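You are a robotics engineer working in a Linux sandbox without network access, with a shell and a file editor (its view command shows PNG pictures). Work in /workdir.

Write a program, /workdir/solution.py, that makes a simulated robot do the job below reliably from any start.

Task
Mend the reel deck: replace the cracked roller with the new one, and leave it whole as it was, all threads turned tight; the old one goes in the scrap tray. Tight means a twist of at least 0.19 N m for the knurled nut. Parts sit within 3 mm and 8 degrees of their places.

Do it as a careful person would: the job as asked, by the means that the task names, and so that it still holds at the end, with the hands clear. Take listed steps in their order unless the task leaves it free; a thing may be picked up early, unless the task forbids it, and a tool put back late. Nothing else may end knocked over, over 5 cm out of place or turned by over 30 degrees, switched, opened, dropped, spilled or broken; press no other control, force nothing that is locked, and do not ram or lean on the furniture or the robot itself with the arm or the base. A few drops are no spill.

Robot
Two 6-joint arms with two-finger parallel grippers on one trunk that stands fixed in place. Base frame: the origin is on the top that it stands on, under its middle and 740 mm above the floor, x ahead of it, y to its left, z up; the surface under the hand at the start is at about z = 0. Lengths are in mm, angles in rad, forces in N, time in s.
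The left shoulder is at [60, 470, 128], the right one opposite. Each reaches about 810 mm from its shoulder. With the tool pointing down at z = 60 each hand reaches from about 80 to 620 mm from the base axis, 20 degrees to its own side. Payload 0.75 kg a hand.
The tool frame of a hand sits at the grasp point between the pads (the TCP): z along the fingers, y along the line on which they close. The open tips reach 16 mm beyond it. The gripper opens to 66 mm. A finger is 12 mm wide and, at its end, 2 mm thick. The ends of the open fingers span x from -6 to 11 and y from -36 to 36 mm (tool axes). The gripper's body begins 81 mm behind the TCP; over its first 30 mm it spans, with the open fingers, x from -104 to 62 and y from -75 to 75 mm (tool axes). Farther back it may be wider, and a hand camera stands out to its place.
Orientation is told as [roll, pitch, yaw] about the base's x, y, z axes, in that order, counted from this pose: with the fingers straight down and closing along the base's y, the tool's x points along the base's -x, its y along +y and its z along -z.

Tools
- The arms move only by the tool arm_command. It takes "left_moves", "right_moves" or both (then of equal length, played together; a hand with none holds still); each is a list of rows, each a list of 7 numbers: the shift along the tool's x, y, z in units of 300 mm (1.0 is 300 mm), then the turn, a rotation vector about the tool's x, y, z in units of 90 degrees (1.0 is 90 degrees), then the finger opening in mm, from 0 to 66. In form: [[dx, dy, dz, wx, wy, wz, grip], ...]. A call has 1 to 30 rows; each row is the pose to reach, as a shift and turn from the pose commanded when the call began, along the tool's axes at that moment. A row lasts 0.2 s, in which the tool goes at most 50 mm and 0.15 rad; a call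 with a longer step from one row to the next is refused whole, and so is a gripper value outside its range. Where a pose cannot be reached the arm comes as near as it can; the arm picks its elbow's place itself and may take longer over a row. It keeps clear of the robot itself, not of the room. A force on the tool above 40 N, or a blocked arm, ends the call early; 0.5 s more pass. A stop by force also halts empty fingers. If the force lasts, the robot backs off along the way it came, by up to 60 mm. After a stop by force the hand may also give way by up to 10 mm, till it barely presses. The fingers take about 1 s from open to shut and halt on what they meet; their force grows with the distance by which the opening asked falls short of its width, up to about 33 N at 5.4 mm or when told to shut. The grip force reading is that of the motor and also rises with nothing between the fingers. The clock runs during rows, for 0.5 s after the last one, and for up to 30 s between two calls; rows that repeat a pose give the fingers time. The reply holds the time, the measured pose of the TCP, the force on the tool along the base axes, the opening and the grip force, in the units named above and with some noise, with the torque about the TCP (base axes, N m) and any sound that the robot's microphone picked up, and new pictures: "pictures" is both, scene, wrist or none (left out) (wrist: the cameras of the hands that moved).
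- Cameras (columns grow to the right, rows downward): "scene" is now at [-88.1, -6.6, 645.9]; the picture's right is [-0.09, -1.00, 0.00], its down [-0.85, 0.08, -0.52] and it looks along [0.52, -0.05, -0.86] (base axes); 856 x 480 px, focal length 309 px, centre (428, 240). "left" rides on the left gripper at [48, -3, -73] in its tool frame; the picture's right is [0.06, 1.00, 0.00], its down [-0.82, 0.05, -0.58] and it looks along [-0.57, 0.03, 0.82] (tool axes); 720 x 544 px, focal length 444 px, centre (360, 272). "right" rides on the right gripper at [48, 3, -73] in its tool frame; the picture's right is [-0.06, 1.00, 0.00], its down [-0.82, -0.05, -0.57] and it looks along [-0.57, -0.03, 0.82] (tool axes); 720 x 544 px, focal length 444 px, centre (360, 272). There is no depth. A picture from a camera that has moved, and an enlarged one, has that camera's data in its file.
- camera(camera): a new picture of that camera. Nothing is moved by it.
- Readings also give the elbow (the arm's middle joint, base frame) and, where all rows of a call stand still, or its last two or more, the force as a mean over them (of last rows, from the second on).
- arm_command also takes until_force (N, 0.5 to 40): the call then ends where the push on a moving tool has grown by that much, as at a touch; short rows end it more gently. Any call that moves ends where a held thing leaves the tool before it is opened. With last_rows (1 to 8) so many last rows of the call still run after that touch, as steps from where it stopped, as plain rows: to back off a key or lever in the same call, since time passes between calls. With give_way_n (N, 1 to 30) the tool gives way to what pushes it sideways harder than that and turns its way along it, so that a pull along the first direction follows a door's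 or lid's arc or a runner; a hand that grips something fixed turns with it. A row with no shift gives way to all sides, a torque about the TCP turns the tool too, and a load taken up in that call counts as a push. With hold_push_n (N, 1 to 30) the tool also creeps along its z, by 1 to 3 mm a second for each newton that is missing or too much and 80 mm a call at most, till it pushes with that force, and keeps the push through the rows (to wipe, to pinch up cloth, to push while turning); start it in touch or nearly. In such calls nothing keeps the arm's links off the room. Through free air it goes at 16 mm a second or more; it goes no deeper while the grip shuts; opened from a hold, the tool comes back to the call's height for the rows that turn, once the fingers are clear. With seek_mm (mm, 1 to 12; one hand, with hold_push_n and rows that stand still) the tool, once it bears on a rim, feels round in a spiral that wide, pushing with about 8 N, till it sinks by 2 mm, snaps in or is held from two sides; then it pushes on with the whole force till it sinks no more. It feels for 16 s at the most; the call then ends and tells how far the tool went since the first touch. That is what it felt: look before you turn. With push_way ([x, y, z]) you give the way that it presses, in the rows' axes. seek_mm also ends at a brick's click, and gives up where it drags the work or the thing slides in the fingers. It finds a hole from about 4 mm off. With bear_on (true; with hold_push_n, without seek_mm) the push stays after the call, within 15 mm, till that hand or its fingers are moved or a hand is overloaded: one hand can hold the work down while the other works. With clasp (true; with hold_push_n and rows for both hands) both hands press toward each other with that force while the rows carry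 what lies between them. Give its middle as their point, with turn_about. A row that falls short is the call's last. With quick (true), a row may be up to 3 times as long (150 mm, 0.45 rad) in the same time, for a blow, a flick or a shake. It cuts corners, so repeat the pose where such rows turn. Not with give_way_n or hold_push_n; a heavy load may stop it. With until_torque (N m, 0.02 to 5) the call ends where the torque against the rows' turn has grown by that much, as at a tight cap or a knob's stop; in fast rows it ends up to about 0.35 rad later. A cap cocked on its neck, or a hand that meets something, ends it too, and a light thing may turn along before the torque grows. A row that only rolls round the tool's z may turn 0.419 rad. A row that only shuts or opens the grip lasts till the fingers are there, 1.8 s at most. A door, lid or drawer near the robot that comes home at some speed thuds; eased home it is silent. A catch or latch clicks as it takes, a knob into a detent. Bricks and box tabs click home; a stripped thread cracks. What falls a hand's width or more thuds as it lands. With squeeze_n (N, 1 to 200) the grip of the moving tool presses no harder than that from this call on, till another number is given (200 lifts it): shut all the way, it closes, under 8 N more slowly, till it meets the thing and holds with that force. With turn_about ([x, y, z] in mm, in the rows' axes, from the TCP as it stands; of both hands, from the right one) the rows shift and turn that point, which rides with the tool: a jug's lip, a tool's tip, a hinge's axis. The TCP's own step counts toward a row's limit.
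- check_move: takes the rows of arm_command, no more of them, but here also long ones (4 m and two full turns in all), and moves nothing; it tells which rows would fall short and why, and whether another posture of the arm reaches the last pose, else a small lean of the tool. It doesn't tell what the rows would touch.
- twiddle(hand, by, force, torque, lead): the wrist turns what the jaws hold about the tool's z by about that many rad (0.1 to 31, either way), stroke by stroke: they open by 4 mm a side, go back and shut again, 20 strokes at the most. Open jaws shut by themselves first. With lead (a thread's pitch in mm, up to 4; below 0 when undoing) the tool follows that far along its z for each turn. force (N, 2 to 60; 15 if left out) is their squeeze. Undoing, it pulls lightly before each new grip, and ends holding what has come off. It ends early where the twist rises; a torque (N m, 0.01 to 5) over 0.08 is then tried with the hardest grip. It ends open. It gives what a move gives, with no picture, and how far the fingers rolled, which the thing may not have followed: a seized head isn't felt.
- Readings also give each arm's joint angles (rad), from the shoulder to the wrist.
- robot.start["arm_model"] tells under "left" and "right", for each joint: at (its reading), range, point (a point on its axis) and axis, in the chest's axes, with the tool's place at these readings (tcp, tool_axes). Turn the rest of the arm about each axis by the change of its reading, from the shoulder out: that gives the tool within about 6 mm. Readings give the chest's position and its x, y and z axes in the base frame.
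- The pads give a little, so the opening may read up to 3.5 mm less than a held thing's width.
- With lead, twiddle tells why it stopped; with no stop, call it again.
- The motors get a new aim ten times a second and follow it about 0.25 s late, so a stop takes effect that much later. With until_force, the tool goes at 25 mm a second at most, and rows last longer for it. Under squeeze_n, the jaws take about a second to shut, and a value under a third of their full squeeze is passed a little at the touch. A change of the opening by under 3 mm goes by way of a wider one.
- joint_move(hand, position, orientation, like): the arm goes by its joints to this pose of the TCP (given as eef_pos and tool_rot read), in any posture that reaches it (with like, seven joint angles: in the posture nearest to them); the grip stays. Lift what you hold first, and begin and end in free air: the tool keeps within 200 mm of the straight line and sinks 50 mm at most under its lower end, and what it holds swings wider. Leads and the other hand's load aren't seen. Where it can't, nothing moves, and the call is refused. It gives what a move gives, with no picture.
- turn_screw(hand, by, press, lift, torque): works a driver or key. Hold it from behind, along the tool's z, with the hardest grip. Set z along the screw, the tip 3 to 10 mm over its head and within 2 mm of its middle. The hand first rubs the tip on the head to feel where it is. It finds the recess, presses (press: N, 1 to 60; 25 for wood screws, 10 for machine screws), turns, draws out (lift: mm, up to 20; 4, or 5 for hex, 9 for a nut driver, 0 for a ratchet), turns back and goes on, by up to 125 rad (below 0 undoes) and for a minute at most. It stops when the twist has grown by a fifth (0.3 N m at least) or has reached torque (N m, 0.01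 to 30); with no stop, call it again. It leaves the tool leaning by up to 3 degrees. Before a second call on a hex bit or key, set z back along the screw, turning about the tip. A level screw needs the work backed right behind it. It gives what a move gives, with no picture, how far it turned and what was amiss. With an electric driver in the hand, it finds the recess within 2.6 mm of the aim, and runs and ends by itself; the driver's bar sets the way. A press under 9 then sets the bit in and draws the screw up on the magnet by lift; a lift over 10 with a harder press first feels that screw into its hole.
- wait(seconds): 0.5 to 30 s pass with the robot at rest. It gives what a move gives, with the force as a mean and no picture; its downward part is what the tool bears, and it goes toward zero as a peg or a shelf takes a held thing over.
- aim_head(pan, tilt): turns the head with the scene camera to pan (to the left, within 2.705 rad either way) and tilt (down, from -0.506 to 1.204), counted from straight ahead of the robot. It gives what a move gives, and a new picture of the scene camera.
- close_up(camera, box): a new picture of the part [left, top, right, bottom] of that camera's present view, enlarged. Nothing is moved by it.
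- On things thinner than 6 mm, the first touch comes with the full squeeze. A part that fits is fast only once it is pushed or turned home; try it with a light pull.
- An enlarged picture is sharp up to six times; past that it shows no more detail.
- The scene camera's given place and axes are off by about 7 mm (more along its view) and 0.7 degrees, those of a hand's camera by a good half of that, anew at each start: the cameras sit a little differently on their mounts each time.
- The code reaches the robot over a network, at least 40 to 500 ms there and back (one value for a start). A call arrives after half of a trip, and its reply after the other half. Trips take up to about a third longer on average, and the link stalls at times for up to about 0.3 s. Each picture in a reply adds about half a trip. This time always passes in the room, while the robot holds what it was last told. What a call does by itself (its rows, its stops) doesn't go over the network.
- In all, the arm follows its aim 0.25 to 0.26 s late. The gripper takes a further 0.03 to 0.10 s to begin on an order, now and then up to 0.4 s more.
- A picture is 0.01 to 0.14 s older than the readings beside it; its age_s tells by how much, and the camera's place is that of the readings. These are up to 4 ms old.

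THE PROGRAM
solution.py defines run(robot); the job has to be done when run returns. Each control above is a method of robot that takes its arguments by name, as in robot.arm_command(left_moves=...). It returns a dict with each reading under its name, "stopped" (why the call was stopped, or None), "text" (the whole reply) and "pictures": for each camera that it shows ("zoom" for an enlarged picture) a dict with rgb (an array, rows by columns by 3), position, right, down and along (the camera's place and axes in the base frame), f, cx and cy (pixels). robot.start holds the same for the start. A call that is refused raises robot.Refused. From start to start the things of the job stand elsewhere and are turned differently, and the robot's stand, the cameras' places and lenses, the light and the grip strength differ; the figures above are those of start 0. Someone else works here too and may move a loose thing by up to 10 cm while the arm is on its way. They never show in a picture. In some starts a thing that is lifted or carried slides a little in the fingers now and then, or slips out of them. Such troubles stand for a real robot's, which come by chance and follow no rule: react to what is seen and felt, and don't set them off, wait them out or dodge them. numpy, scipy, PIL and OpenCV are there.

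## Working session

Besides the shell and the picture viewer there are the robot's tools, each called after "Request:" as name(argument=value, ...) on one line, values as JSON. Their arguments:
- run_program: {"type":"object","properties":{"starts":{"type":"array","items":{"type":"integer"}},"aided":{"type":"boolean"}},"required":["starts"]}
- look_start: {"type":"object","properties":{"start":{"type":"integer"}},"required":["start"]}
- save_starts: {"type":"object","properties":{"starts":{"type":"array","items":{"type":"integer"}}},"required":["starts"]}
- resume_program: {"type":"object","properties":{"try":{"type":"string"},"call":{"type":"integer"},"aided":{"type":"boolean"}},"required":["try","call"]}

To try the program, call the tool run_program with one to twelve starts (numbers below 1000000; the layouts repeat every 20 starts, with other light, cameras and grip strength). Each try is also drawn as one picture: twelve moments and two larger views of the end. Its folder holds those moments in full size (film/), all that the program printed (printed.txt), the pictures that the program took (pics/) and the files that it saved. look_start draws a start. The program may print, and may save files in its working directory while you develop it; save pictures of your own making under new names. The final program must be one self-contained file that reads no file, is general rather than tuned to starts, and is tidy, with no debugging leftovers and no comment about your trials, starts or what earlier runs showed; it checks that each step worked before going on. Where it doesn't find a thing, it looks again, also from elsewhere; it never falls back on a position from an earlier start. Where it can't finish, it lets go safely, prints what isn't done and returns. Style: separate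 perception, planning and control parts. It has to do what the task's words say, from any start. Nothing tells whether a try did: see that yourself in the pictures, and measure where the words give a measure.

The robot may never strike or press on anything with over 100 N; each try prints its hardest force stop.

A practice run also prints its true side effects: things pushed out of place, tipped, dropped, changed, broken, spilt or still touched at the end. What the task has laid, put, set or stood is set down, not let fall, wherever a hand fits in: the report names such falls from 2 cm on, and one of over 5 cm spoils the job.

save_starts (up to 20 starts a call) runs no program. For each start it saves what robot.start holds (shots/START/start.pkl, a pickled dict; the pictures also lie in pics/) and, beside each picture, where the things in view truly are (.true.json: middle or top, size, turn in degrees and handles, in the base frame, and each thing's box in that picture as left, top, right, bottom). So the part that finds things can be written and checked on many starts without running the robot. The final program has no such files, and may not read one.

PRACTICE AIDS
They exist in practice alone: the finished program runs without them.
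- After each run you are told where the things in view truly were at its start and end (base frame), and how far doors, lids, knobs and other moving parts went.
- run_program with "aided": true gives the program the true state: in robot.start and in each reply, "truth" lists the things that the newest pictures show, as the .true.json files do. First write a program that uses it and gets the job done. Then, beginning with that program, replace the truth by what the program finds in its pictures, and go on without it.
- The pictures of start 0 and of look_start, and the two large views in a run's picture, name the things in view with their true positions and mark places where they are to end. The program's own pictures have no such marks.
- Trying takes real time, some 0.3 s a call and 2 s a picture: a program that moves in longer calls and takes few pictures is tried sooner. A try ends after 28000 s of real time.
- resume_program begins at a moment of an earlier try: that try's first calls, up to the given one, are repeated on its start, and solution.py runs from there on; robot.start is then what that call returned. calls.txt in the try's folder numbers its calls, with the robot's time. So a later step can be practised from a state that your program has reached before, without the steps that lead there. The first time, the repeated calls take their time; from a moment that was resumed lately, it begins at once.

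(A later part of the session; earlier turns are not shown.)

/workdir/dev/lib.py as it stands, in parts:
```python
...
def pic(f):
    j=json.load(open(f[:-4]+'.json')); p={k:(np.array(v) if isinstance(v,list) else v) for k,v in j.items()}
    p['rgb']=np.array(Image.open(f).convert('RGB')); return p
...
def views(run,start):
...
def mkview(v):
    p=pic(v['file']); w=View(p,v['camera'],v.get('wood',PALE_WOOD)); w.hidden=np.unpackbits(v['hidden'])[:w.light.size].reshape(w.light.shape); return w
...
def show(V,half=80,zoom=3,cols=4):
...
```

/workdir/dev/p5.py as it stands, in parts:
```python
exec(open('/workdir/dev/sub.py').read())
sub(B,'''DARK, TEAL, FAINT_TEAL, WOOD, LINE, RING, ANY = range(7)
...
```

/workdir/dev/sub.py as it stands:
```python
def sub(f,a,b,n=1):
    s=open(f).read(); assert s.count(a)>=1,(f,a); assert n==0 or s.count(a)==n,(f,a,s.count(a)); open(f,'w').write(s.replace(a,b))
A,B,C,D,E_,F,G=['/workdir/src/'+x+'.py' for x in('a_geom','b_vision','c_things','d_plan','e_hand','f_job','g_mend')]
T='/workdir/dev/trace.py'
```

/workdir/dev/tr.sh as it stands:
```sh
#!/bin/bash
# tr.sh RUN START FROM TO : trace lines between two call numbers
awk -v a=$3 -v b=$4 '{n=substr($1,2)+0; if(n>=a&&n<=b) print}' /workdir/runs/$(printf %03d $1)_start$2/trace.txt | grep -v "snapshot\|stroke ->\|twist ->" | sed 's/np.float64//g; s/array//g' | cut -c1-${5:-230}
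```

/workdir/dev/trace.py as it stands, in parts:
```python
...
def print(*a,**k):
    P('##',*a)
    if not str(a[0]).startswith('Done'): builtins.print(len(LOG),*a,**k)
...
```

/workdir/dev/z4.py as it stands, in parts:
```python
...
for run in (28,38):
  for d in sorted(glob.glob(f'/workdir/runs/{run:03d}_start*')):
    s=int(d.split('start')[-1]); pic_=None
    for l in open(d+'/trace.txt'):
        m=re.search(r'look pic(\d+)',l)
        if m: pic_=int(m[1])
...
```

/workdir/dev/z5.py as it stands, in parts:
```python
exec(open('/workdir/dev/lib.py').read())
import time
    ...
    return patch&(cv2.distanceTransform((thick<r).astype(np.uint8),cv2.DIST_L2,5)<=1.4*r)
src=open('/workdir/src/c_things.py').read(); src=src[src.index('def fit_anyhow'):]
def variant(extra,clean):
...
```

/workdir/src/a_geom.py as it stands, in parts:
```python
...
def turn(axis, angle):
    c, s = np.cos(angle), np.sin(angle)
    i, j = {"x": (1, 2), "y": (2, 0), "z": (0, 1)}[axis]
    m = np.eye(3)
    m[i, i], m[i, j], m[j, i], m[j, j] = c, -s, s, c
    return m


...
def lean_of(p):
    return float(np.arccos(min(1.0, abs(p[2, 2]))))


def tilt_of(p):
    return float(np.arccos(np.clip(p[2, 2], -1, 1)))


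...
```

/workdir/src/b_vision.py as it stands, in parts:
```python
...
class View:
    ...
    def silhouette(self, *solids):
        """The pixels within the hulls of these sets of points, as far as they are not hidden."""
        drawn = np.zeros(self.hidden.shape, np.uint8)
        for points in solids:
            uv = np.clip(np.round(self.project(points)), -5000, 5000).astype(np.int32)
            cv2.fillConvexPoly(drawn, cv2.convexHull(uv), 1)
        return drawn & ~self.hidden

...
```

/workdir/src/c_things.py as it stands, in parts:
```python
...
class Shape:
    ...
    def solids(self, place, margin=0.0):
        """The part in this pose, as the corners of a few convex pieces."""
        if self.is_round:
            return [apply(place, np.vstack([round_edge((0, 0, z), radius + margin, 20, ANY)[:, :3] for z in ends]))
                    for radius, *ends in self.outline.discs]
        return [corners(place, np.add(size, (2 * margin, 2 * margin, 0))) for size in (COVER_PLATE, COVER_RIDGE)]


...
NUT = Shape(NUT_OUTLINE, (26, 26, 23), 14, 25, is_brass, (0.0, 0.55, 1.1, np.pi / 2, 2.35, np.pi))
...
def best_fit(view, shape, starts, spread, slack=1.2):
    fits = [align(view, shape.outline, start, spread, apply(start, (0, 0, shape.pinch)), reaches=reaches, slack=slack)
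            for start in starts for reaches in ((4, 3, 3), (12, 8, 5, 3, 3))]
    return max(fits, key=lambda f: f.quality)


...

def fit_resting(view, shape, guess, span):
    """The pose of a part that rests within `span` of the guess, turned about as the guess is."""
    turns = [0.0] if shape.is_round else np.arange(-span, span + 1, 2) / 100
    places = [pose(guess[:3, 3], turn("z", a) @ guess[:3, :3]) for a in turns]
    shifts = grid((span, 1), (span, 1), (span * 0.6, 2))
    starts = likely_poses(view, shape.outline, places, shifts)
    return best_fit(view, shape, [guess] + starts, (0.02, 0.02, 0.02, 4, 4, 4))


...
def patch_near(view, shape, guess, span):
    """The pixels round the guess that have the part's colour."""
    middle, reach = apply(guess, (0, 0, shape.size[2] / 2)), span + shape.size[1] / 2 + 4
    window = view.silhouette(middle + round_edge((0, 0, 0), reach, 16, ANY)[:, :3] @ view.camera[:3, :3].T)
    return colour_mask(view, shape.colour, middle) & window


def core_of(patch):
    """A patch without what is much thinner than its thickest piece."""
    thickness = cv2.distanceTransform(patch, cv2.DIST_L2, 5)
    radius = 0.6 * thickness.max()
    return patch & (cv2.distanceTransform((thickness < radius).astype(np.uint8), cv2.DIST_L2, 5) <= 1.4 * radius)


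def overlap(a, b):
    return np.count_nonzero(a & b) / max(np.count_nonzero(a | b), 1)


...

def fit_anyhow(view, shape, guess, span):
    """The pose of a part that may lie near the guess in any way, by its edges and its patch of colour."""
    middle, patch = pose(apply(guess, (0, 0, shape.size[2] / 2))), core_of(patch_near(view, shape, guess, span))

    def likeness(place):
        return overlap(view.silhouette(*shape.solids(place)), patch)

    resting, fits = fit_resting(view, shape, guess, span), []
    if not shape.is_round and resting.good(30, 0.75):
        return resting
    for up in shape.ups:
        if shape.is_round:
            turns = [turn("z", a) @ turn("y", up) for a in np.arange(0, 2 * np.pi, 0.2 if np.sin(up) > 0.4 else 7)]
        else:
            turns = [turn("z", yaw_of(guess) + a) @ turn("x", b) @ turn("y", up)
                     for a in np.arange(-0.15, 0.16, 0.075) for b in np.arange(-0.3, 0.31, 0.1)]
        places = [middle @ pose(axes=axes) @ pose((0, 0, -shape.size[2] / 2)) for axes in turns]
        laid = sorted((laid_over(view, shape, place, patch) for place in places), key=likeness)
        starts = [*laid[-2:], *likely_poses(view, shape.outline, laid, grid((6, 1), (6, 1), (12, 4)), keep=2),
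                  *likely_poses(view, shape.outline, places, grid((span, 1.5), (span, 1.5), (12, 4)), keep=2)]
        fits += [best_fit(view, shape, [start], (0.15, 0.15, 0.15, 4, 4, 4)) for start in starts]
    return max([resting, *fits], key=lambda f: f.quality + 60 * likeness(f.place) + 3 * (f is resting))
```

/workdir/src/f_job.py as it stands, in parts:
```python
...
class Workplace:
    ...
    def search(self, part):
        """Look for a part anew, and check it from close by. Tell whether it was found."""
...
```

Request:
run_program(starts=[49,50,51,56,57,58,59,60,61,62,63,64], aided=true)

```text
start 49: the program ran to its end; ended at 1430 s after 781 calls; force stops 0; side effects: none; picture: runs/039_start49/film.png
truly, at the start (base frame, mm): new roller middle [336.0, -370.0, 20.0], turned 135.0 degrees; head cover middle [328.0, -30.0, 94.0], turned -90.0 degrees; knurled nut middle [328.0, 45.0, 104.0], turned -90.0 degrees; knurled nut middle [328.0, -105.0, 104.0], turned -90.0 degrees; scrap tray inside top [357.0, 312.0, 4.0], turned -58.0 degrees; portable reel deck middle [370.0, -30.0, 52.0], turned -90.0 degrees; spares board middle [340.0, -363.0, 6.0], turned -78.0 degrees; scrap tray middle [357.0, 312.0, 15.0], turned -58.0 degrees; reel deck leaflet middle [619.0, 92.0, 133.0], turned -87.0 degrees
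truly, at the end (base frame, mm): head cover middle [328.0, -30.0, 93.0], turned -90.0 degrees; knurled nut middle [328.0, 45.0, 104.0], turned -45.0 degrees; knurled nut middle [328.0, -105.0, 104.0], turned -38.0 degrees; cracked roller middle [363.0, 317.0, 13.0], turned -172.0 degrees; scrap tray inside top [359.0, 311.0, 4.0], turned -58.0 degrees; spares board middle [340.0, -363.0, 6.0], turned -78.0 degrees; scrap tray middle [359.0, 311.0, 15.0], turned -58.0 degrees; portable reel deck middle [370.0, -30.0, 52.0], turned -90.0 degrees; film viewer cord middle [214.0, -752.0, 134.0]
240 INJECT cracked roller [-80. -12. 109.]
242 the cracked roller slipped out of the fingers; trying again
413 INJECT right nut [ -7. -71. 140.]
415 the right nut slipped out of the fingers; trying again

start 50: the program ran to its end; ended at 964 s after 583 calls; force stops 0; side effects: reel roller old was dropped, not set down; picture: runs/039_start50/film.png
truly, at the start (base frame, mm): new roller middle [277.0, -259.0, 20.0], turned 142.0 degrees; head cover middle [278.0, 20.0, 94.0], turned -90.0 degrees; knurled nut middle [278.0, 95.0, 104.0], turned -90.0 degrees; knurled nut middle [278.0, -55.0, 104.0], turned -90.0 degrees; scrap tray inside top [428.0, 337.0, 4.0], turned -97.0 degrees; portable reel deck middle [320.0, 20.0, 52.0], turned -90.0 degrees; spares board middle [330.0, -288.0, 6.0], turned -91.0 degrees; reel deck leaflet middle [609.0, -5.0, 133.0], turned -87.0 degrees; scrap tray middle [428.0, 337.0, 15.0], turned -97.0 degrees
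truly, at the end (base frame, mm): head cover middle [278.0, 21.0, 93.0], turned -90.0 degrees; knurled nut middle [278.0, 95.0, 104.0], turned -137.0 degrees; knurled nut middle [278.0, -55.0, 104.0], turned 148.0 degrees; cracked roller middle [409.0, 300.0, 13.0], turned 50.0 degrees; scrap tray inside top [428.0, 337.0, 4.0], turned -97.0 degrees; spares board middle [330.0, -288.0, 6.0], turned -91.0 degrees; scrap tray middle [428.0, 337.0, 15.0], turned -97.0 degrees; film viewer plug middle [147.0, -635.0, 215.0], turned 90.0 degrees; film viewer cord middle [164.0, -702.0, 134.0]; portable reel deck middle [320.0, 20.0, 52.0], turned -90.0 degrees
88 INJECT left nut [-24.  73. 139.]
90 the left nut slipped out of the fingers; trying again
255 INJECT cracked roller [ 75. 241. 161.]
257 the cracked roller slipped out of the fingers; trying again

start 51: the program ran to its end; ended at 3765 s after 1756 calls; force stops 0; side effects: none; picture: runs/039_start51/film.png
truly, at the start (base frame, mm): new roller middle [330.0, -298.0, 20.0], turned -54.0 degrees; head cover middle [278.0, -80.0, 94.0], turned -90.0 degrees; knurled nut middle [278.0, -5.0, 104.0], turned -90.0 degrees; knurled nut middle [278.0, -155.0, 104.0], turned -90.0 degrees; scrap tray inside top [321.0, 226.0, 4.0], turned -91.0 degrees; scrap tray middle [321.0, 226.0, 15.0], turned -91.0 degrees; portable reel deck middle [320.0, -80.0, 52.0], turned -90.0 degrees; spares board middle [305.0, -389.0, 6.0], turned -90.0 degrees; reel deck leaflet middle [611.0, -84.0, 133.0], turned -92.0 degrees
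truly, at the end (base frame, mm): head cover middle [277.0, -81.0, 93.0], turned -90.0 degrees; knurled nut middle [278.0, -5.0, 104.0], turned -42.0 degrees; knurled nut middle [278.0, -155.0, 104.0], turned -16.0 degrees; cracked roller middle [320.0, 227.0, 13.0], turned -135.0 degrees; scrap tray inside top [322.0, 225.0, 4.0], turned -91.0 degrees; spares board middle [306.0, -389.0, 6.0], turned -91.0 degrees; scrap tray middle [322.0, 225.0, 15.0], turned -91.0 degrees; portable reel deck middle [320.0, -80.0, 52.0], turned -90.0 degrees
198 INJECT right nut [-21. -73. 141.]
200 the right nut slipped out of the fingers; trying again
322 neither hand can get at the right nut; trying again
617 the right nut could not be brought into the right hand; trying again
834 neither hand can get at the right nut; trying again
963 neither hand can get at the right nut; trying again
1171 neither hand can get at the right nut; trying again
1239 Could not stand the nuts up: there is no free place for the right nut.
1273 the right nut is not where it was seen; trying again
1355 INJECT cracked roller [-94.  27. 101.]

start 56: the program ran to its end; ended at 897 s after 469 calls; force stops 0; side effects: none; picture: runs/039_start56/film.png
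truly, at the start (base frame, mm): new roller middle [329.0, -190.0, 20.0], turned 99.0 degrees; head cover middle [278.0, 20.0, 94.0], turned -90.0 degrees; knurled nut middle [278.0, 95.0, 104.0], turned -90.0 degrees; knurled nut middle [278.0, -55.0, 104.0], turned -90.0 degrees; scrap tray inside top [271.0, 365.0, 4.0], turned -63.0 degrees; portable reel deck middle [320.0, 20.0, 52.0], turned -90.0 degrees; scrap tray middle [271.0, 365.0, 15.0], turned -63.0 degrees; spares board middle [320.0, -292.0, 6.0], turned -86.0 degrees; reel deck leaflet middle [617.0, -89.0, 133.0], turned -89.0 degrees
truly, at the end (base frame, mm): new roller middle [325.0, -19.0, 77.0], turned -151.0 degrees; head cover middle [127.0, 151.0, 14.0], turned -91.0 degrees; knurled nut middle [328.0, 88.0, 74.0], turned 30.0 degrees; knurled nut middle [328.0, -49.0, 74.0], turned 144.0 degrees; cracked roller middle [274.0, 374.0, 13.0], turned -80.0 degrees; scrap tray inside top [271.0, 365.0, 4.0], turned -63.0 degrees; scrap tray middle [271.0, 365.0, 15.0], turned -63.0 degrees; spares board middle [320.0, -292.0, 6.0], turned -86.0 degrees; portable reel deck middle [320.0, 20.0, 52.0], turned -90.0 degrees; reel deck leaflet middle [617.0, -89.0, 133.0], turned -89.0 degrees
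273 INJECT new roller [-33. -58. 134.]
275 the new roller slipped out of the fingers; trying again
289 neither hand can get at the new roller; trying again
302 neither hand can get at the new roller; trying again
311 neither hand can get at the new roller; trying again
323 neither hand can get at the new roller; trying again
333 Could not fit the new roller: neither hand can get at the new roller.
343 neither hand can get at the new roller; trying again
352 neither hand can get at the new roller; trying again
363 neither hand can get at the new roller; trying again
375 neither hand can get at the new roller; trying again
385 neither hand can get at the new roller; trying again
395 Could not fit the new roller: neither hand can get at the new roller.
404 neither hand can get at the new roller; trying again
418 neither hand can get at the new roller; trying again
430 neither hand can get at the new roller; trying again
443 neither hand can get at the new roller; trying again
454 neither hand can get at the new roller; trying again
466 Could not fit the new roller: neither hand can get at the new roller.
469 Stopped. Not done: fit the new roller, fit the cover, fit and tighten the right nut, fit and tighten the left nut, bring the hands clear.

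start 57: the program ran to its end; ended at 1014 s after 726 calls; force stops 0; side effects: none; picture: runs/039_start57/film.png
truly, at the start (base frame, mm): new roller middle [323.0, -333.0, 20.0], turned -12.0 degrees; head cover middle [328.0, -30.0, 94.0], turned -90.0 degrees; knurled nut middle [328.0, 45.0, 104.0], turned -90.0 degrees; knurled nut middle [328.0, -105.0, 104.0], turned -90.0 degrees; scrap tray inside top [322.0, 318.0, 4.0], turned -59.0 degrees; portable reel deck middle [370.0, -30.0, 52.0], turned -90.0 degrees; scrap tray middle [322.0, 318.0, 15.0], turned -59.0 degrees; spares board middle [373.0, -340.0, 6.0], turned -85.0 degrees; reel deck leaflet middle [664.0, 52.0, 133.0], turned -94.0 degrees
truly, at the end (base frame, mm): head cover middle [328.0, -29.0, 93.0], turned -90.0 degrees; knurled nut middle [328.0, 45.0, 104.0], turned 165.0 degrees; knurled nut middle [328.0, -105.0, 104.0], turned 156.0 degrees; cracked roller middle [325.0, 323.0, 13.0], turned -81.0 degrees; scrap tray inside top [323.0, 318.0, 4.0], turned -59.0 degrees; scrap tray middle [323.0, 318.0, 15.0], turned -59.0 degrees; spares board middle [373.0, -340.0, 6.0], turned -85.0 degrees; portable reel deck middle [370.0, -30.0, 52.0], turned -90.0 degrees; film viewer cord middle [214.0, -752.0, 134.0]
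266 INJECT cracked roller [-177.   27.   61.]
268 the cracked roller slipped out of the fingers; trying again
327 INJECT new roller [-42. -45. 137.]
329 the new roller slipped out of the fingers; trying again

start 58: the program ran to its end; ended at 1549 s after 928 calls; force stops 0; side effects: none; picture: runs/039_start58/film.png
truly, at the start (base frame, mm): new roller middle [229.0, -231.0, 20.0], turned 1.0 degrees; head cover middle [328.0, -30.0, 94.0], turned -90.0 degrees; knurled nut middle [328.0, 45.0, 104.0], turned -90.0 degrees; knurled nut middle [328.0, -105.0, 104.0], turned -90.0 degrees; scrap tray inside top [407.0, 300.0, 4.0], turned -85.0 degrees; portable reel deck middle [370.0, -30.0, 52.0], turned -90.0 degrees; scrap tray middle [407.0, 300.0, 15.0], turned -85.0 degrees; spares board middle [338.0, -349.0, 6.0], turned -79.0 degrees; reel deck leaflet middle [659.0, 7.0, 133.0], turned -91.0 degrees
truly, at the end (base frame, mm): head cover middle [329.0, -30.0, 93.0], turned -90.0 degrees; knurled nut middle [328.0, 45.0, 104.0], turned 148.0 degrees; knurled nut middle [328.0, -105.0, 104.0], turned 160.0 degrees; cracked roller middle [411.0, 302.0, 13.0], turned -67.0 degrees; scrap tray inside top [407.0, 300.0, 4.0], turned -85.0 degrees; spares board middle [338.0, -349.0, 6.0], turned -79.0 degrees; scrap tray middle [407.0, 300.0, 15.0], turned -85.0 degrees; film viewer plug middle [197.0, -685.0, 215.0], turned 90.0 degrees; portable reel deck middle [370.0, -30.0, 52.0], turned -90.0 degrees; film viewer cord middle [214.0, -752.0, 134.0]; film viewer take-up reel middle [312.0, -779.0, 260.0], turned to 0.0 degrees (shut 0.0, open 360.0)
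truly, parts that move: film viewer take-up reel turns from 0 (shut) to 360 (open) degrees: 0 at the start, 0 to 0 on the way, 0 at the end
247 the right nut is not where it was seen; trying again
262 the right nut is not where it was seen; trying again
276 the right nut is not where it was seen; trying again
290 the right nut is not where it was seen; trying again
302 the right nut is not where it was seen; trying again
393 INJECT new roller [-62. -63. 136.]
395 the new roller slipped out of the fingers; trying again
453 the cover is not where it was seen; trying again
541 the right nut is not where it was seen; trying again
690 INJECT left nut [ -8.  70. 143.]
692 the left nut slipped out of the fingers; trying again

start 59: the program ran to its end; ended at 1179 s after 734 calls; force stops 0; side effects: none; picture: runs/039_start59/film.png
truly, at the start (base frame, mm): new roller middle [281.0, -373.0, 20.0], turned -95.0 degrees; head cover middle [328.0, -30.0, 94.0], turned -90.0 degrees; knurled nut middle [328.0, 45.0, 104.0], turned -90.0 degrees; knurled nut middle [328.0, -105.0, 104.0], turned -90.0 degrees; scrap tray inside top [405.0, 296.0, 4.0], turned -60.0 degrees; portable reel deck middle [370.0, -30.0, 52.0], turned -90.0 degrees; scrap tray middle [405.0, 296.0, 15.0], turned -60.0 degrees; reel deck leaflet middle [642.0, 33.0, 133.0], turned -85.0 degrees; spares board middle [354.0, -379.0, 6.0], turned -77.0 degrees
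truly, at the end (base frame, mm): head cover middle [327.0, -30.0, 93.0], turned -90.0 degrees; knurled nut middle [328.0, 45.0, 104.0], turned -26.0 degrees; knurled nut middle [328.0, -105.0, 104.0], turned 153.0 degrees; cracked roller middle [407.0, 297.0, 13.0], turned -81.0 degrees; scrap tray inside top [405.0, 296.0, 4.0], turned -60.0 degrees; spares board middle [354.0, -379.0, 6.0], turned -77.0 degrees; scrap tray middle [405.0, 296.0, 15.0], turned -60.0 degrees; portable reel deck middle [370.0, -30.0, 52.0], turned -90.0 degrees
260 INJECT cracked roller [-58. -15. 117.]
262 the cracked roller slipped out of the fingers; trying again
331 INJECT new roller [ -65. -192.   79.]
333 the new roller slipped out of the fingers; trying again

start 60: the program ran to its end; ended at 1221 s after 787 calls; force stops 0; side effects: none; picture: runs/039_start60/film.png
truly, at the start (base frame, mm): new roller middle [395.0, -323.0, 20.0], turned -61.0 degrees; head cover middle [328.0, -30.0, 94.0], turned -90.0 degrees; knurled nut middle [328.0, 45.0, 104.0], turned -90.0 degrees; knurled nut middle [328.0, -105.0, 104.0], turned -90.0 degrees; scrap tray inside top [321.0, 264.0, 4.0], turned -70.0 degrees; portable reel deck middle [370.0, -30.0, 52.0], turned -90.0 degrees; scrap tray middle [321.0, 264.0, 15.0], turned -70.0 degrees; spares board middle [370.0, -383.0, 6.0], turned -96.0 degrees; reel deck leaflet middle [655.0, -11.0, 133.0], turned -91.0 degrees
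truly, at the end (base frame, mm): head cover middle [328.0, -30.0, 93.0], turned -90.0 degrees; knurled nut middle [328.0, 45.0, 104.0], turned -21.0 degrees; knurled nut middle [328.0, -105.0, 104.0], turned 154.0 degrees; cracked roller middle [327.0, 271.0, 13.0], turned -80.0 degrees; scrap tray inside top [321.0, 263.0, 4.0], turned -70.0 degrees; spares board middle [370.0, -383.0, 6.0], turned -96.0 degrees; scrap tray middle [321.0, 263.0, 15.0], turned -70.0 degrees; portable reel deck middle [370.0, -30.0, 52.0], turned -90.0 degrees
234 INJECT cracked roller [-58. -17. 119.]
236 the cracked roller slipped out of the fingers; trying again
307 INJECT new roller [-33. -57. 135.]
309 the new roller slipped out of the fingers; trying again
532 the right nut is not where it was seen; trying again

start 61: the program ran to its end; ended at 1010 s after 544 calls; force stops 0; side effects: reel cover is still touched; picture: runs/039_start61/film.png
truly, at the start (base frame, mm): new roller middle [363.0, -173.0, 20.0], turned -120.0 degrees; head cover middle [328.0, 20.0, 94.0], turned -90.0 degrees; knurled nut middle [328.0, 95.0, 104.0], turned -90.0 degrees; knurled nut middle [328.0, -55.0, 104.0], turned -90.0 degrees; scrap tray inside top [405.0, 362.0, 4.0], turned -100.0 degrees; portable reel deck middle [370.0, 20.0, 52.0], turned -90.0 degrees; spares board middle [360.0, -291.0, 6.0], turned -82.0 degrees; scrap tray middle [405.0, 362.0, 15.0], turned -100.0 degrees; reel deck leaflet middle [645.0, 98.0, 133.0], turned -88.0 degrees
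truly, at the end (base frame, mm): new roller middle [328.0, -5.0, 75.0], turned -105.0 degrees; head cover middle [277.0, 358.0, 203.0], turned -33.0 degrees; knurled nut middle [378.0, 88.0, 74.0], turned -150.0 degrees; knurled nut middle [377.0, -48.0, 74.0], turned 149.0 degrees; cracked roller middle [415.0, 363.0, 13.0], turned -76.0 degrees; scrap tray inside top [405.0, 362.0, 4.0], turned -100.0 degrees; spares board middle [360.0, -291.0, 6.0], turned -82.0 degrees; scrap tray middle [405.0, 362.0, 15.0], turned -100.0 degrees; film viewer plug middle [197.0, -635.0, 215.0], turned 90.0 degrees; film viewer cord middle [214.0, -702.0, 134.0]; film viewer take-up reel middle [312.0, -729.0, 260.0], turned to 0.0 degrees (shut 0.0, open 360.0); portable reel deck middle [370.0, 20.0, 52.0], turned -90.0 degrees
truly, parts that move: film viewer take-up reel turns from 0 (shut) to 360 (open) degrees: 0 at the start, 0 to 0 on the way, 0 at the end
231 INJECT cover [-108.   39.  136.]
233 the cover slipped out of the fingers; trying again
297 INJECT new roller [ -16. -148.  116.]
299 the new roller slipped out of the fingers; trying again
361 the fingers missed the cover; trying again
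376 the fingers missed the cover; trying again
391 the cover was not found; trying again
405 the cover was not found; trying again
417 the cover was not found; trying again
428 Could not fit the cover: the cover was not found.
439 the cover was not found; trying again
451 the cover was not found; trying again
461 the cover was not found; trying again
470 the cover was not found; trying again
480 the cover was not found; trying again
489 Could not take off the cover: the cover was not found.
498 the cover was not found; trying again
508 the cover was not found; trying again
517 the cover was not found; trying again
526 the cover was not found; trying again
535 the cover was not found; trying again
544 Could not take off the cover: the cover was not found.
544 Stopped. Not done: take off the cover, stand the nuts up, put the cracked roller in the scrap tray, fit the new roller, fit the cover, fit and tighten the right nut, fit and tighten the left nut, bring the hands clear.

start 62: the program ran to its end; ended at 1388 s after 849 calls; force stops 0; side effects: none; picture: runs/039_start62/film.png
truly, at the start (base frame, mm): new roller middle [327.0, -354.0, 20.0], turned 65.0 degrees; head cover middle [328.0, -30.0, 94.0], turned -90.0 degrees; knurled nut middle [328.0, 45.0, 104.0], turned -90.0 degrees; knurled nut middle [328.0, -105.0, 104.0], turned -90.0 degrees; scrap tray inside top [461.0, 312.0, 4.0], turned -80.0 degrees; portable reel deck middle [370.0, -30.0, 52.0], turned -90.0 degrees; spares board middle [360.0, -335.0, 6.0], turned -95.0 degrees; scrap tray middle [461.0, 312.0, 15.0], turned -80.0 degrees; reel deck leaflet middle [677.0, -19.0, 133.0], turned -88.0 degrees
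truly, at the end (base frame, mm): head cover middle [329.0, -30.0, 93.0], turned -90.0 degrees; knurled nut middle [328.0, 45.0, 104.0], turned 67.0 degrees; knurled nut middle [328.0, -105.0, 104.0], turned 152.0 degrees; cracked roller middle [464.0, 320.0, 13.0], turned -47.0 degrees; scrap tray inside top [461.0, 311.0, 4.0], turned -80.0 degrees; spares board middle [360.0, -335.0, 6.0], turned -95.0 degrees; scrap tray middle [461.0, 311.0, 15.0], turned -80.0 degrees; portable reel deck middle [370.0, -30.0, 52.0], turned -90.0 degrees
302 INJECT new roller [ -41. -211.   77.]
304 the new roller slipped out of the fingers; trying again
555 INJECT left nut [  8.  66. 135.]
557 the left nut slipped out of the fingers; trying again
664 the left nut slipped out of the fingers; trying again

start 63: the program ran to its end; ended at 1234 s after 792 calls; force stops 0; side effects: none; picture: runs/039_start63/film.png
truly, at the start (base frame, mm): new roller middle [231.0, -276.0, 20.0], turned -26.0 degrees; head cover middle [328.0, 20.0, 94.0], turned -90.0 degrees; knurled nut middle [328.0, 95.0, 104.0], turned -90.0 degrees; knurled nut middle [328.0, -55.0, 104.0], turned -90.0 degrees; scrap tray inside top [437.0, 302.0, 4.0], turned -76.0 degrees; portable reel deck middle [370.0, 20.0, 52.0], turned -90.0 degrees; spares board middle [328.0, -284.0, 6.0], turned -86.0 degrees; scrap tray middle [437.0, 302.0, 15.0], turned -76.0 degrees; reel deck leaflet middle [662.0, -12.0, 133.0], turned -95.0 degrees
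truly, at the end (base frame, mm): head cover middle [328.0, 19.0, 93.0], turned -90.0 degrees; knurled nut middle [328.0, 95.0, 104.0], turned 152.0 degrees; knurled nut middle [328.0, -55.0, 104.0], turned 103.0 degrees; cracked roller middle [444.0, 310.0, 13.0], turned -80.0 degrees; scrap tray inside top [437.0, 302.0, 4.0], turned -76.0 degrees; spares board middle [328.0, -284.0, 6.0], turned -86.0 degrees; scrap tray middle [437.0, 302.0, 15.0], turned -76.0 degrees; film viewer cord middle [214.0, -702.0, 134.0]; portable reel deck middle [370.0, 20.0, 52.0], turned -90.0 degrees
263 INJECT new roller [-127. -265.   81.]
265 the new roller slipped out of the fingers; trying again
402 INJECT right nut [  8. -67. 140.]
404 the right nut slipped out of the fingers; trying again

start 64: the program ran to its end; ended at 1218 s after 785 calls; force stops 0; side effects: none; picture: runs/039_start64/film.png
truly, at the start (base frame, mm): new roller middle [381.0, -307.0, 20.0], turned -8.0 degrees; head cover middle [328.0, 20.0, 94.0], turned -90.0 degrees; knurled nut middle [328.0, 95.0, 104.0], turned -90.0 degrees; knurled nut middle [328.0, -55.0, 104.0], turned -90.0 degrees; scrap tray inside top [326.0, 343.0, 4.0], turned -120.0 degrees; portable reel deck middle [370.0, 20.0, 52.0], turned -90.0 degrees; spares board middle [376.0, -325.0, 6.0], turned -90.0 degrees; reel deck leaflet middle [656.0, -53.0, 133.0], turned -88.0 degrees; scrap tray middle [326.0, 343.0, 15.0], turned -120.0 degrees
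truly, at the end (base frame, mm): head cover middle [329.0, 19.0, 93.0], turned -90.0 degrees; knurled nut middle [328.0, 95.0, 104.0], turned 153.0 degrees; knurled nut middle [328.0, -55.0, 104.0], turned -139.0 degrees; cracked roller middle [331.0, 344.0, 13.0], turned -80.0 degrees; scrap tray inside top [329.0, 342.0, 4.0], turned -120.0 degrees; scrap tray middle [329.0, 342.0, 15.0], turned -120.0 degrees; spares board middle [376.0, -325.0, 6.0], turned -90.0 degrees; film viewer plug middle [197.0, -635.0, 215.0], turned 90.0 degrees; film viewer cord middle [214.0, -702.0, 134.0]; film viewer take-up reel middle [312.0, -729.0, 260.0], turned to 0.0 degrees (shut 0.0, open 360.0); portable reel deck middle [370.0, 20.0, 52.0], turned -90.0 degrees
truly, parts that move: film viewer take-up reel turns from 0 (shut) to 360 (open) degrees: 0 at the start, 0 to 0 on the way, 0 at the end
287 INJECT new roller [-37. -58. 140.]
289 the new roller slipped out of the fingers; trying again
625 INJECT left nut [  8.  68. 140.]
627 the left nut slipped out of the fingers; trying again
```

```bash
cd /workdir; f(){ dev/tr.sh 39 $1 $2 $3 185 | grep -v "so far"; }; f 58 196 263 | grep -E "sight|##|look|search|cand" | sed 's/  */ /g' | head -30
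```

```text
[200 t340] look pic25 tcp [-42.01 -74.5 142.12] Fz -1.8 deck 92/95 d[-0.06 -0.22 0.09] 0.06deg held 54/59 [ 0.01 -0.34 24.6 ] [0.4 0.8] w24.5 right nut at [-41.92 -75.1 117.53] tilt 1.
[205 t346] look pic27 tcp [ 7.18 -67.72 105.37] Fz -7.8 deck 46/49 d[0.42 0.84 1.55] 0.58deg held 44/59 [-0.06 -0.34 24.11] [0.4 0.8] w24.5 right nut at [ 6.86 -67.96 81.26] tilt 0.7 
[210 t353] look pic28 tcp [ 9.43 -67.71 128.31] Fz -7.2 deck 63/83 d[ 0.15 -0.4 -0.66] 0.26deg
[210 t353] sight -> True 71/85 70/82 (3.3s) right nut at [ 12.98 -68.21 60.32] tilt 9.1 | T [378.0, -98.0, 74.0] err [ 3.2 -0.2 -2.3] yaw 144.0 tilt 0
[210 t353] ## Done: take off the right nut.
[214 t363] look pic29 tcp [-41.69 -1.25 165.47] Fz -4.3 deck 83/88 d[-0.3 0.4 -0.74] 0.14deg
[214 t363] sight -> True 67/75 (4.3s) 67/75 (4.4s) cover at [-42.05 0.29 80.09] tilt 0.2 | T [328.0, -30.0, 94.0] err [-0.1 0.3 -0.4] yaw -90.0 tilt 0
[216 t369] look pic30 tcp [-42.18 1.12 137.48] Fz 4.2 deck 49/58 d[ 0.21 -0.13 -0.49] 0.25deg
[216 t369] sight -> True 56/68 cover at [-42.02 0.65 79.96] tilt 0.4 | T [328.0, -30.0, 94.0] err [-0.1 0.7 -0.5] yaw -90.0 tilt 0
[223 t377] look pic32 tcp [-41.99 0.74 154.15] Fz -6.9 deck 204/272 d[-0.21 0.01 2.37] 0.70deg held 38/47 [-0.22 0.02 30.57] [0.3 0.4] w23.0 cover at [-41.71 1.02 123.58] tilt 1.1 | T
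[233 t391] look pic34 tcp [-251.47 -90.25 46.95] Fz 3.9 held 42/47 [-0.09 0.03 30.58] [ 0.3 -0.2] w23.0 cover at [-251.81 -90.23 16.37] tilt 0.8 | T [117.0, -120.0, 27.0] err [ 1.4 -0
[238 t398] look pic35 tcp [-250.68 -87.45 76.05] Fz -7.4
[238 t398] sight -> True 72/73 72/73 cover at [-251.28 -88.53 2.57] tilt 0.1 | T [117.0, -118.0, 14.0] err [ 1.7 -0.6 2.1] yaw -90.0 tilt 0
[238 t398] ## Done: take off the cover.
[243 t407] look pic36 tcp [ 12.18 -69.59 137.81] Fz 4.3 deck 54/69 d[ 0.44 -1.18 -2.14] 0.26deg
[243 t407] sight -> True 69/81 67/71 (6.2s) right nut at [ 17.8 -64.47 59.21] tilt 22.2 | T [378.0, -98.0, 74.0] err [ 5.8 1.8 -4.1] yaw 144.0 tilt 0
[247 t419] look pic37 tcp [ -4.64 -72.94 112.01] Fz 5.4 deck 48/61 d[-1.94 0.43 2.3 ] 0.63deg
[247 t419] sight -> False 31/85 right nut at [ 17.8 -64.47 59.21] tilt 22.2 | T [378.0, -98.0, 74.0] err [ 5.8 1.8 -4.1] yaw 144.0 tilt 0
[247 t419] ## the right nut is not where it was seen; trying again
[248 t422] search right nut
[252 t426] candidates -> [([ 395., -101., 63.])]
[256 t437] look pic40 tcp [ 14.36 -68.49 143.13] Fz -4.8 deck 60/72 d[ 2.11 -0.24 -1.68] 0.52deg
[256 t437] sight -> True 74/84 70/71 (6.5s) right nut at [ 17.52 -66.2 59.89] tilt 20.7 | T [378.0, -98.0, 74.0] err [ 5.6 0.9 -3.4] yaw 144.0 tilt 0
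[258 t445] look pic41 tcp [ 13.72 -66.46 140.39] Fz 5.4 deck 64/74 d[ 0.08 -0.17 -0.14] 0.05deg
[258 t445] sight -> True 64/69 69/71 (6.1s) right nut at [ 16.66 -63.65 59.63] tilt 21.0 | T [378.0, -98.0, 74.0] err [ 5.2 2.2 -3.6] yaw 144.0 tilt 0
[262 t457] look pic42 tcp [ -2.73 -73.74 112.4 ] Fz 5.5 deck 45/59 d[-1.39 0.5 1.11] 0.15deg
[262 t457] sight -> False 33/85 right nut at [ 16.66 -63.65 59.63] tilt 21.0 | T [378.0, -98.0, 74.0] err [ 5.2 2.2 -3.6] yaw 144.0 tilt 0
[262 t457] ## the right nut is not where it was seen; trying again
[263 t460] search right nut
```

```bash
cd /workdir && cat > /tmp/t.py <<'EOF'
exec(open('/workdir/dev/lib.py').read())
V=views(39,58); S=[v for v in V if v['pic'] in (28,36,40) and v['fn'] in('fit_resting','fit_anyhow')]
S=sorted(S,key=lambda v:(v['fn']=='fit_anyhow',v['pic']))
show(S,half=65,zoom=3,cols=3)
for v in S:
    w=mkview(v); p=core_of(patch_near(w,NUT,v['place'],20)); d=w.silhouette(*NUT.solids(v['place']))
    print(v['pic'],v['fn'],v['found'],v['shown'],'q',v['found']-v['shown']/2,'like',round(overlap(d,p),2),v['place'][:3,3],round(tilt_of(v['place']),2))
EOF
python3 /tmp/t.py
```

```text
28 fit_resting 71 85 q 28.5 like 0.86 [ 391.84 -100.07   61.74] 0.01
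36 fit_resting 69 81 q 28.5 like 0.94 [396.53 -99.56  58.44] 0.16
40 fit_resting 74 84 q 32.0 like 0.88 [392.31 -99.94  60.23] 0.01
28 fit_anyhow 70 82 q 29.0 like 0.94 [396.01 -99.96  60.32] 0.16
36 fit_anyhow 67 71 q 31.5 like 0.96 [400.85 -96.25  59.21] 0.39
40 fit_anyhow 70 71 q 34.5 like 0.97 [400.55 -97.98  59.89] 0.36
```

View /workdir/view/a.png

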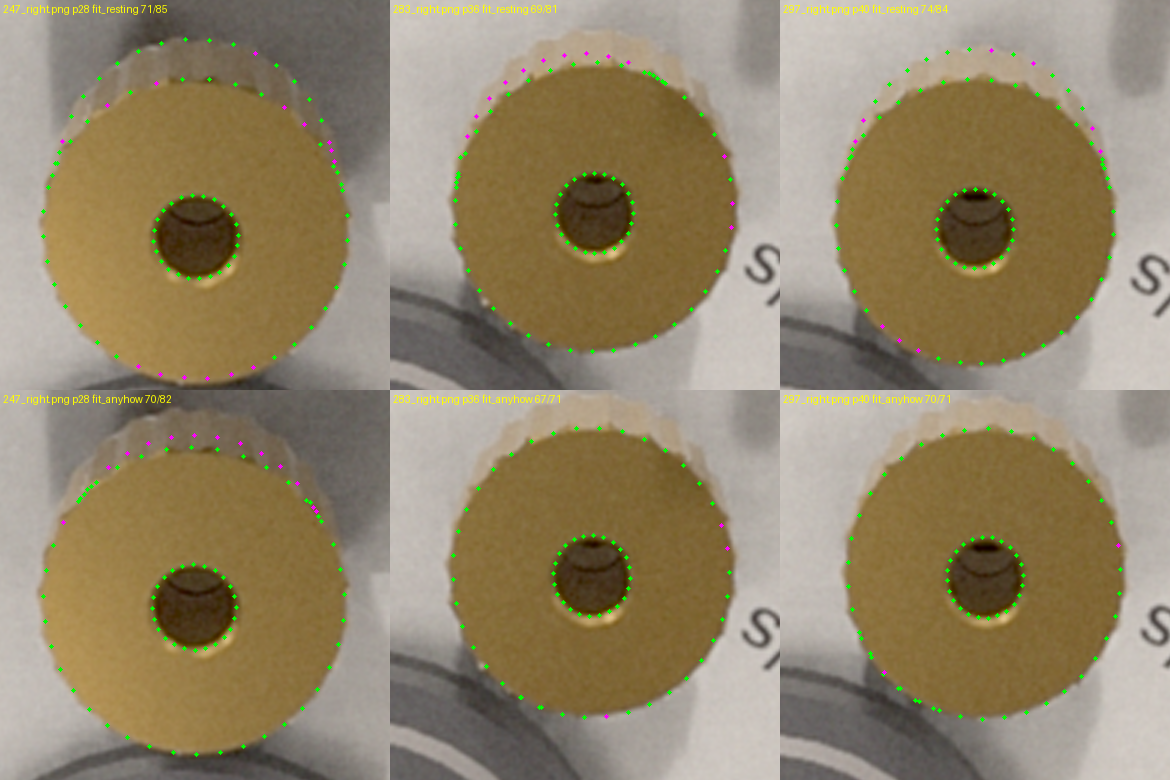

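```bash
cd /workdir && cat > /tmp/ed.py <<'EOF'
exec(open('/workdir/dev/sub.py').read())
sub(C,'''        if shape.is_round:
            turns = [turn("z", a) @ turn("y", up) for a in np.arange(0, 2 * np.pi, 0.2 if np.sin(up) > 0.4 else 7)]
''','''        stands = shape.is_round and np.sin(up) < 0.1
        if shape.is_round:
            turns = [turn("z", a) @ turn("y", up) for a in ([0] if stands else np.arange(0, 2 * np.pi, 0.2))]
''')
sub(C,'''        fits += [best_fit(view, shape, [start], (0.15, 0.15, 0.15, 4, 4, 4)) for start in starts]
    return max([resting, *fits], key=lambda f: f.quality + 60 * likeness(f.place) + 3 * (f is resting))
''','''        fits += [best_fit(view, shape, [start], (0.02 if stands else 0.15,) * 3 + (4, 4, 4)) for start in starts]
    return max([resting, *fits], key=score)
''')
sub(C,'''    resting, fits = fit_resting''','''    def score(fit):
        stable = shape.is_round and lean_of(fit.place) < 0.1
        return fit.quality + 60 * likeness(fit.place) + 12 * stable + 3 * (fit is resting)

    resting, fits = fit_resting''')
EOF
python3 /tmp/ed.py; cat > dev/z7.py <<'EOF'
# z7.py PART NPARTS : all candidate fits of stored hand views with the true tilt -> dev/cand_PART.pkl
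exec(open('/workdir/dev/lib.py').read())
import re
src=open('/workdir/src/c_things.py').read(); src=src[src.index('def fit_anyhow'):].replace('return max([resting, *fits], key=score)','return [(f.found,f.shown,likeness(f.place),f.place) for f in [resting,*fits]]')
g=dict(globals()); exec(src,g); cands=g['fit_anyhow']
jobs=[]
for run in (39,38,28):
  for d in sorted(glob.glob(f'/workdir/runs/{run:03d}_start*')):
    s=int(d.split('start')[-1]); p=None; seen={}
    for l in open(d+'/trace.txt'):
        m=re.search(r'look pic(\d+)',l)
        if m: p=int(m[1])
        m=re.search(r'sight -> (True|False) (\d+/\d+) (?:\(\S+\) )?(\d+/\d+) (?:\(\S+\) )?(\w+ ?\w*) at .* tilt ([\d.]+) \| T (\[.*?\]) err \[(.*?)\] yaw \S+ tilt (\d+)',l)
        if m and m[4]!='cover' and np.linalg.norm(np.array(m[7].split(),float)[:2])<25:
            t=int(m[8]); odd=abs(t-float(m[5]))>6 and not('roller' in m[4] and abs(180-t-float(m[5]))<6) or 5<t<85 or 95<t<175
            seen[m[6]]=seen.get(m[6],0)+1
            if (odd and seen[m[6]]<=4) or (seen[m[6]]==1 and (t>5 or p%4==0)): jobs.append((run,s,p,t,float(m[5])))
k,n=map(int,sys.argv[1:3]); print(len(jobs),flush=True); out=[]; C={}
for run,s,p,t,old in jobs[k::n]:
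    if (run,s) not in C: C={(run,s):views(run,s)}
    v=[v for v in C[run,s] if v['pic']==p and v['fn']=='fit_anyhow'][-1]
    out.append((run,s,p,t,old,v['args'][0],cands(mkview(v),globals()[v['args'][0]],*v['args'][1:])))
    pickle.dump(out,open(f'/workdir/dev/cand_{k}.pkl','wb'))
print('done')
EOF
export OMP_NUM_THREADS=1 OPENBLAS_NUM_THREADS=1; for k in 0 1; do nohup python3 dev/z7.py $k 2 > /tmp/z7_$k 2>&1 & done; sleep 5; cat /tmp/z7_0
f(){ dev/tr.sh 39 $1 $2 $3 200 | grep -v "so far"; }; f 51 225 470 | grep -E "set_down|##|pick|sink ->|held" | sed -E 's/  */ /g; s/look pic[0-9]+ tcp.*held/held/; s/sink -> (z [0-9.]+).*/sink \1/; s/\| T/T/' | cut -c1-170 | head -36
```

```text
206
[233 t483] held 46/55 [ 0.82 -0.14 30.84] [-0.4 0.2] w23.1 cover at [-187.6 -51.8 17.25] tilt 0.1 T [133.0, -133.0, 30.0] err [-0.6 1.2 0.8] yaw -90.0 t
[238 t491] ## Done: take off the cover.
[238 t491] pick right right nut
[253 t523] held 68/88 [ 7.63 -0.06 0.38] [-34.1 0.3] w24.8 right nut at [ 19.64 -70.54 97.97] tilt 151.9 T [344.0, -150.
[254 t523] set_down right nut [ 157.75 -286.62 13. ] yaw 2.95
[259 t540] held 45/73 [ 5.89 -0.02 1.78] [-29.2 0.3] w24.8 right nut at [-163.04 -216.94 40.85] tilt 96.4 T [147.0, -294.0, 43.0] err [-1.3 -0.7 -3.4
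[274 t563] sink z 24.5
[277 t567] pick right right nut
[297 t619] held 62/86 [ 8.12 -0.26 -0.15] [-34.4 0.6] w24.8 right nut at [-197.43 -212.44 61.08] tilt 176.4 T [122.0, -293.0, 51.0] err [ 0.8 -0.1 -1
[298 t619] set_down right nut [ 84. -288. 23.] yaw 2.15
[302 t637] held 48/77 [ 7.42 -0.21 0.36] [-33. 0.6] w24.8 right nut at [-236.84 -218.53 50.09] tilt 178.3 T [89.0, -300.0, 43.0] err [-5.7 1.2 -4.4] 
[319 t662] sink z 14.8
[322 t666] ## neither hand can get at the right nut; trying again
[329 t692] pick right right nut
[342 t729] held 52/77 [ 8.46 -0.11 0.37] [-32.6 0.4] w24.8 right nut at [-236.33 -219.72 57.81] tilt 179.1 T [89.0, -300.0, 51.0] err [-5.2 0.2 -4.7]
[343 t729] set_down right nut [ 496. -420. 23.] yaw -1.58
[348 t752] held 51/77 [ 8.56 -0.17 0.3 ] [-33.4 0.6] w24.8 right nut at [ 174.97 -355.04 49.53] tilt 178.9 T [494.0, -427.0, 38.0] err [ 0.9 -8.3 0. 
[365 t778] sink z 17.9
[368 t782] pick right right nut
[380 t813] held 61/86 [7.21 0.04 2.37] [-33.3 -0.4] w24.8 right nut at [ 174.46 -354.73 57.88] tilt 177.6 T [493.0, -427.0, 48.0] err [ 1. -7.8 -1.6]
[381 t813] set_down right nut [ 128. -264. 23.] yaw -0.37
[385 t831] held 64/90 [7.88 0.04 1.51] [-34.2 -0.6] w24.8 right nut at [-191.96 -194.78 53.05] tilt 178.7 T [127.0, -274.0, 43.0] err [ 1.3 -0.8 -1.5
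[403 t858] sink z 20.8
[406 t862] pick right right nut
[422 t903] held 52/76 [ 7.12 -0.07 0.86] [-32.7 0.2] w24.8 right nut at [-189.01 -193.37 59.25] tilt 177.2 T [130.0, -273.0, 50.0] err [ 0.8 -0.9 -2.2
[423 t903] set_down right nut [ 88. -284. 23.] yaw 2.16
[428 t922] held 50/78 [ 7.1 -0.1 1.05] [-33.1 0.3] w24.8 right nut at [-234.03 -215.33 51. ] tilt 179.4 T [91.0, -296.0, 44.0] err [-5.1 0.8 -4.5] ya
[446 t950] sink z 16.4
[449 t954] pick right right nut
[463 t995] held 51/77 [ 9.22 -0.08 0.4 ] [-33. 0.3] w24.8 right nut at [-233.89 -217. 57.11] tilt 179.5 T [92.0, -297.0, 50.0] err [-5.8 0. -4.4] yaw
[464 t995] set_down right nut [ 484. -432. 23.] yaw -2.56
[469 t1021] held 62/88 [ 9.61 -0.09 -0.11] [-33.8 0.4] w24.8 right nut at [ 163.19 -367.53 51.34] tilt 179.0 T [485.0, -436.0, 38.0] err [ -2. -11.7 
```

```bash
cd /workdir && ls && ls dev | head -100 && cat /tmp/z7_0 | tail -5; cat /tmp/z7_1 | tail -5; ls -la dev/cand_*; wc -l src/*.py; ps aux | grep z7 | head
```

```text
backup
dev
pics
runs
shots
solution.py
src
start0
view
y4.pkl
base.py
cand_0.pkl
cand_1.pkl
dbg.py
e1.py
e2.py
e20.py
e21.py
e22.py
e23.py
e24.py
e3.py
e4.py
e5.py
e6.py
e7.py
e8.py
eR.py
edge.py
f1.py
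f2.py
fing.pkl
fing2.pkl
g1.py
g2.py
g3.py
g4.py
g5.py
g6.py
g7.py
ins.py
j1.py
j2.py
j3.pkl
j3.py
j4.py
j5.py
kin.py
lag.py
lib.py
m0.py
m1.py
miss.pkl
mk.sh
p1.py
p2.py
p3.py
p4.py
p5.py
res.py
resm.py
slips.py
sub.py
t1.py
t2.py
tr.sh
trace.py
util.py
v1.py
v10.py
v11.py
v2.py
v3.py
v4.py
v5.py
v6.py
v7.py
v8.py
v9.py
w1.py
x.py
x1.py
x2.py
x3.pkl
x3.py
x4.py
x5.py
x6.py
x7.py
y1.py
y2.py
y3.py
y4.py
y5.py
y6.py
z1.py
z2.py
z3.py
z4.py
z5.py
z6.py
z7.py
Traceback (most recent call last):
  File "/workdir/dev/z7.py", line 21, in <module>
    v=[v for v in C[run,s] if v['pic']==p and v['fn']=='fit_anyhow'][-1]
      ~~~~~~~~~~~~~~~~~~~~~~~~~~~~~~~~~~~~~~~~~~~~~~~~~~~~~~~~~~~~~~^^^^
IndexError: list index out of range
206
-rw-r--r-- 1 agent agent 23543 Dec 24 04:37 dev/cand_0.pkl
-rw-r--r-- 1 agent agent 38139 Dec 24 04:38 dev/cand_1.pkl
  144 src/a_geom.py
  283 src/b_vision.py
  291 src/c_things.py
  154 src/d_plan.py
  217 src/e_hand.py
  278 src/f_job.py
  390 src/g_mend.py
 1757 total
agent    11462  0.0  0.0   4320  2648 ?        S    04:38   0:00 grep z7
```

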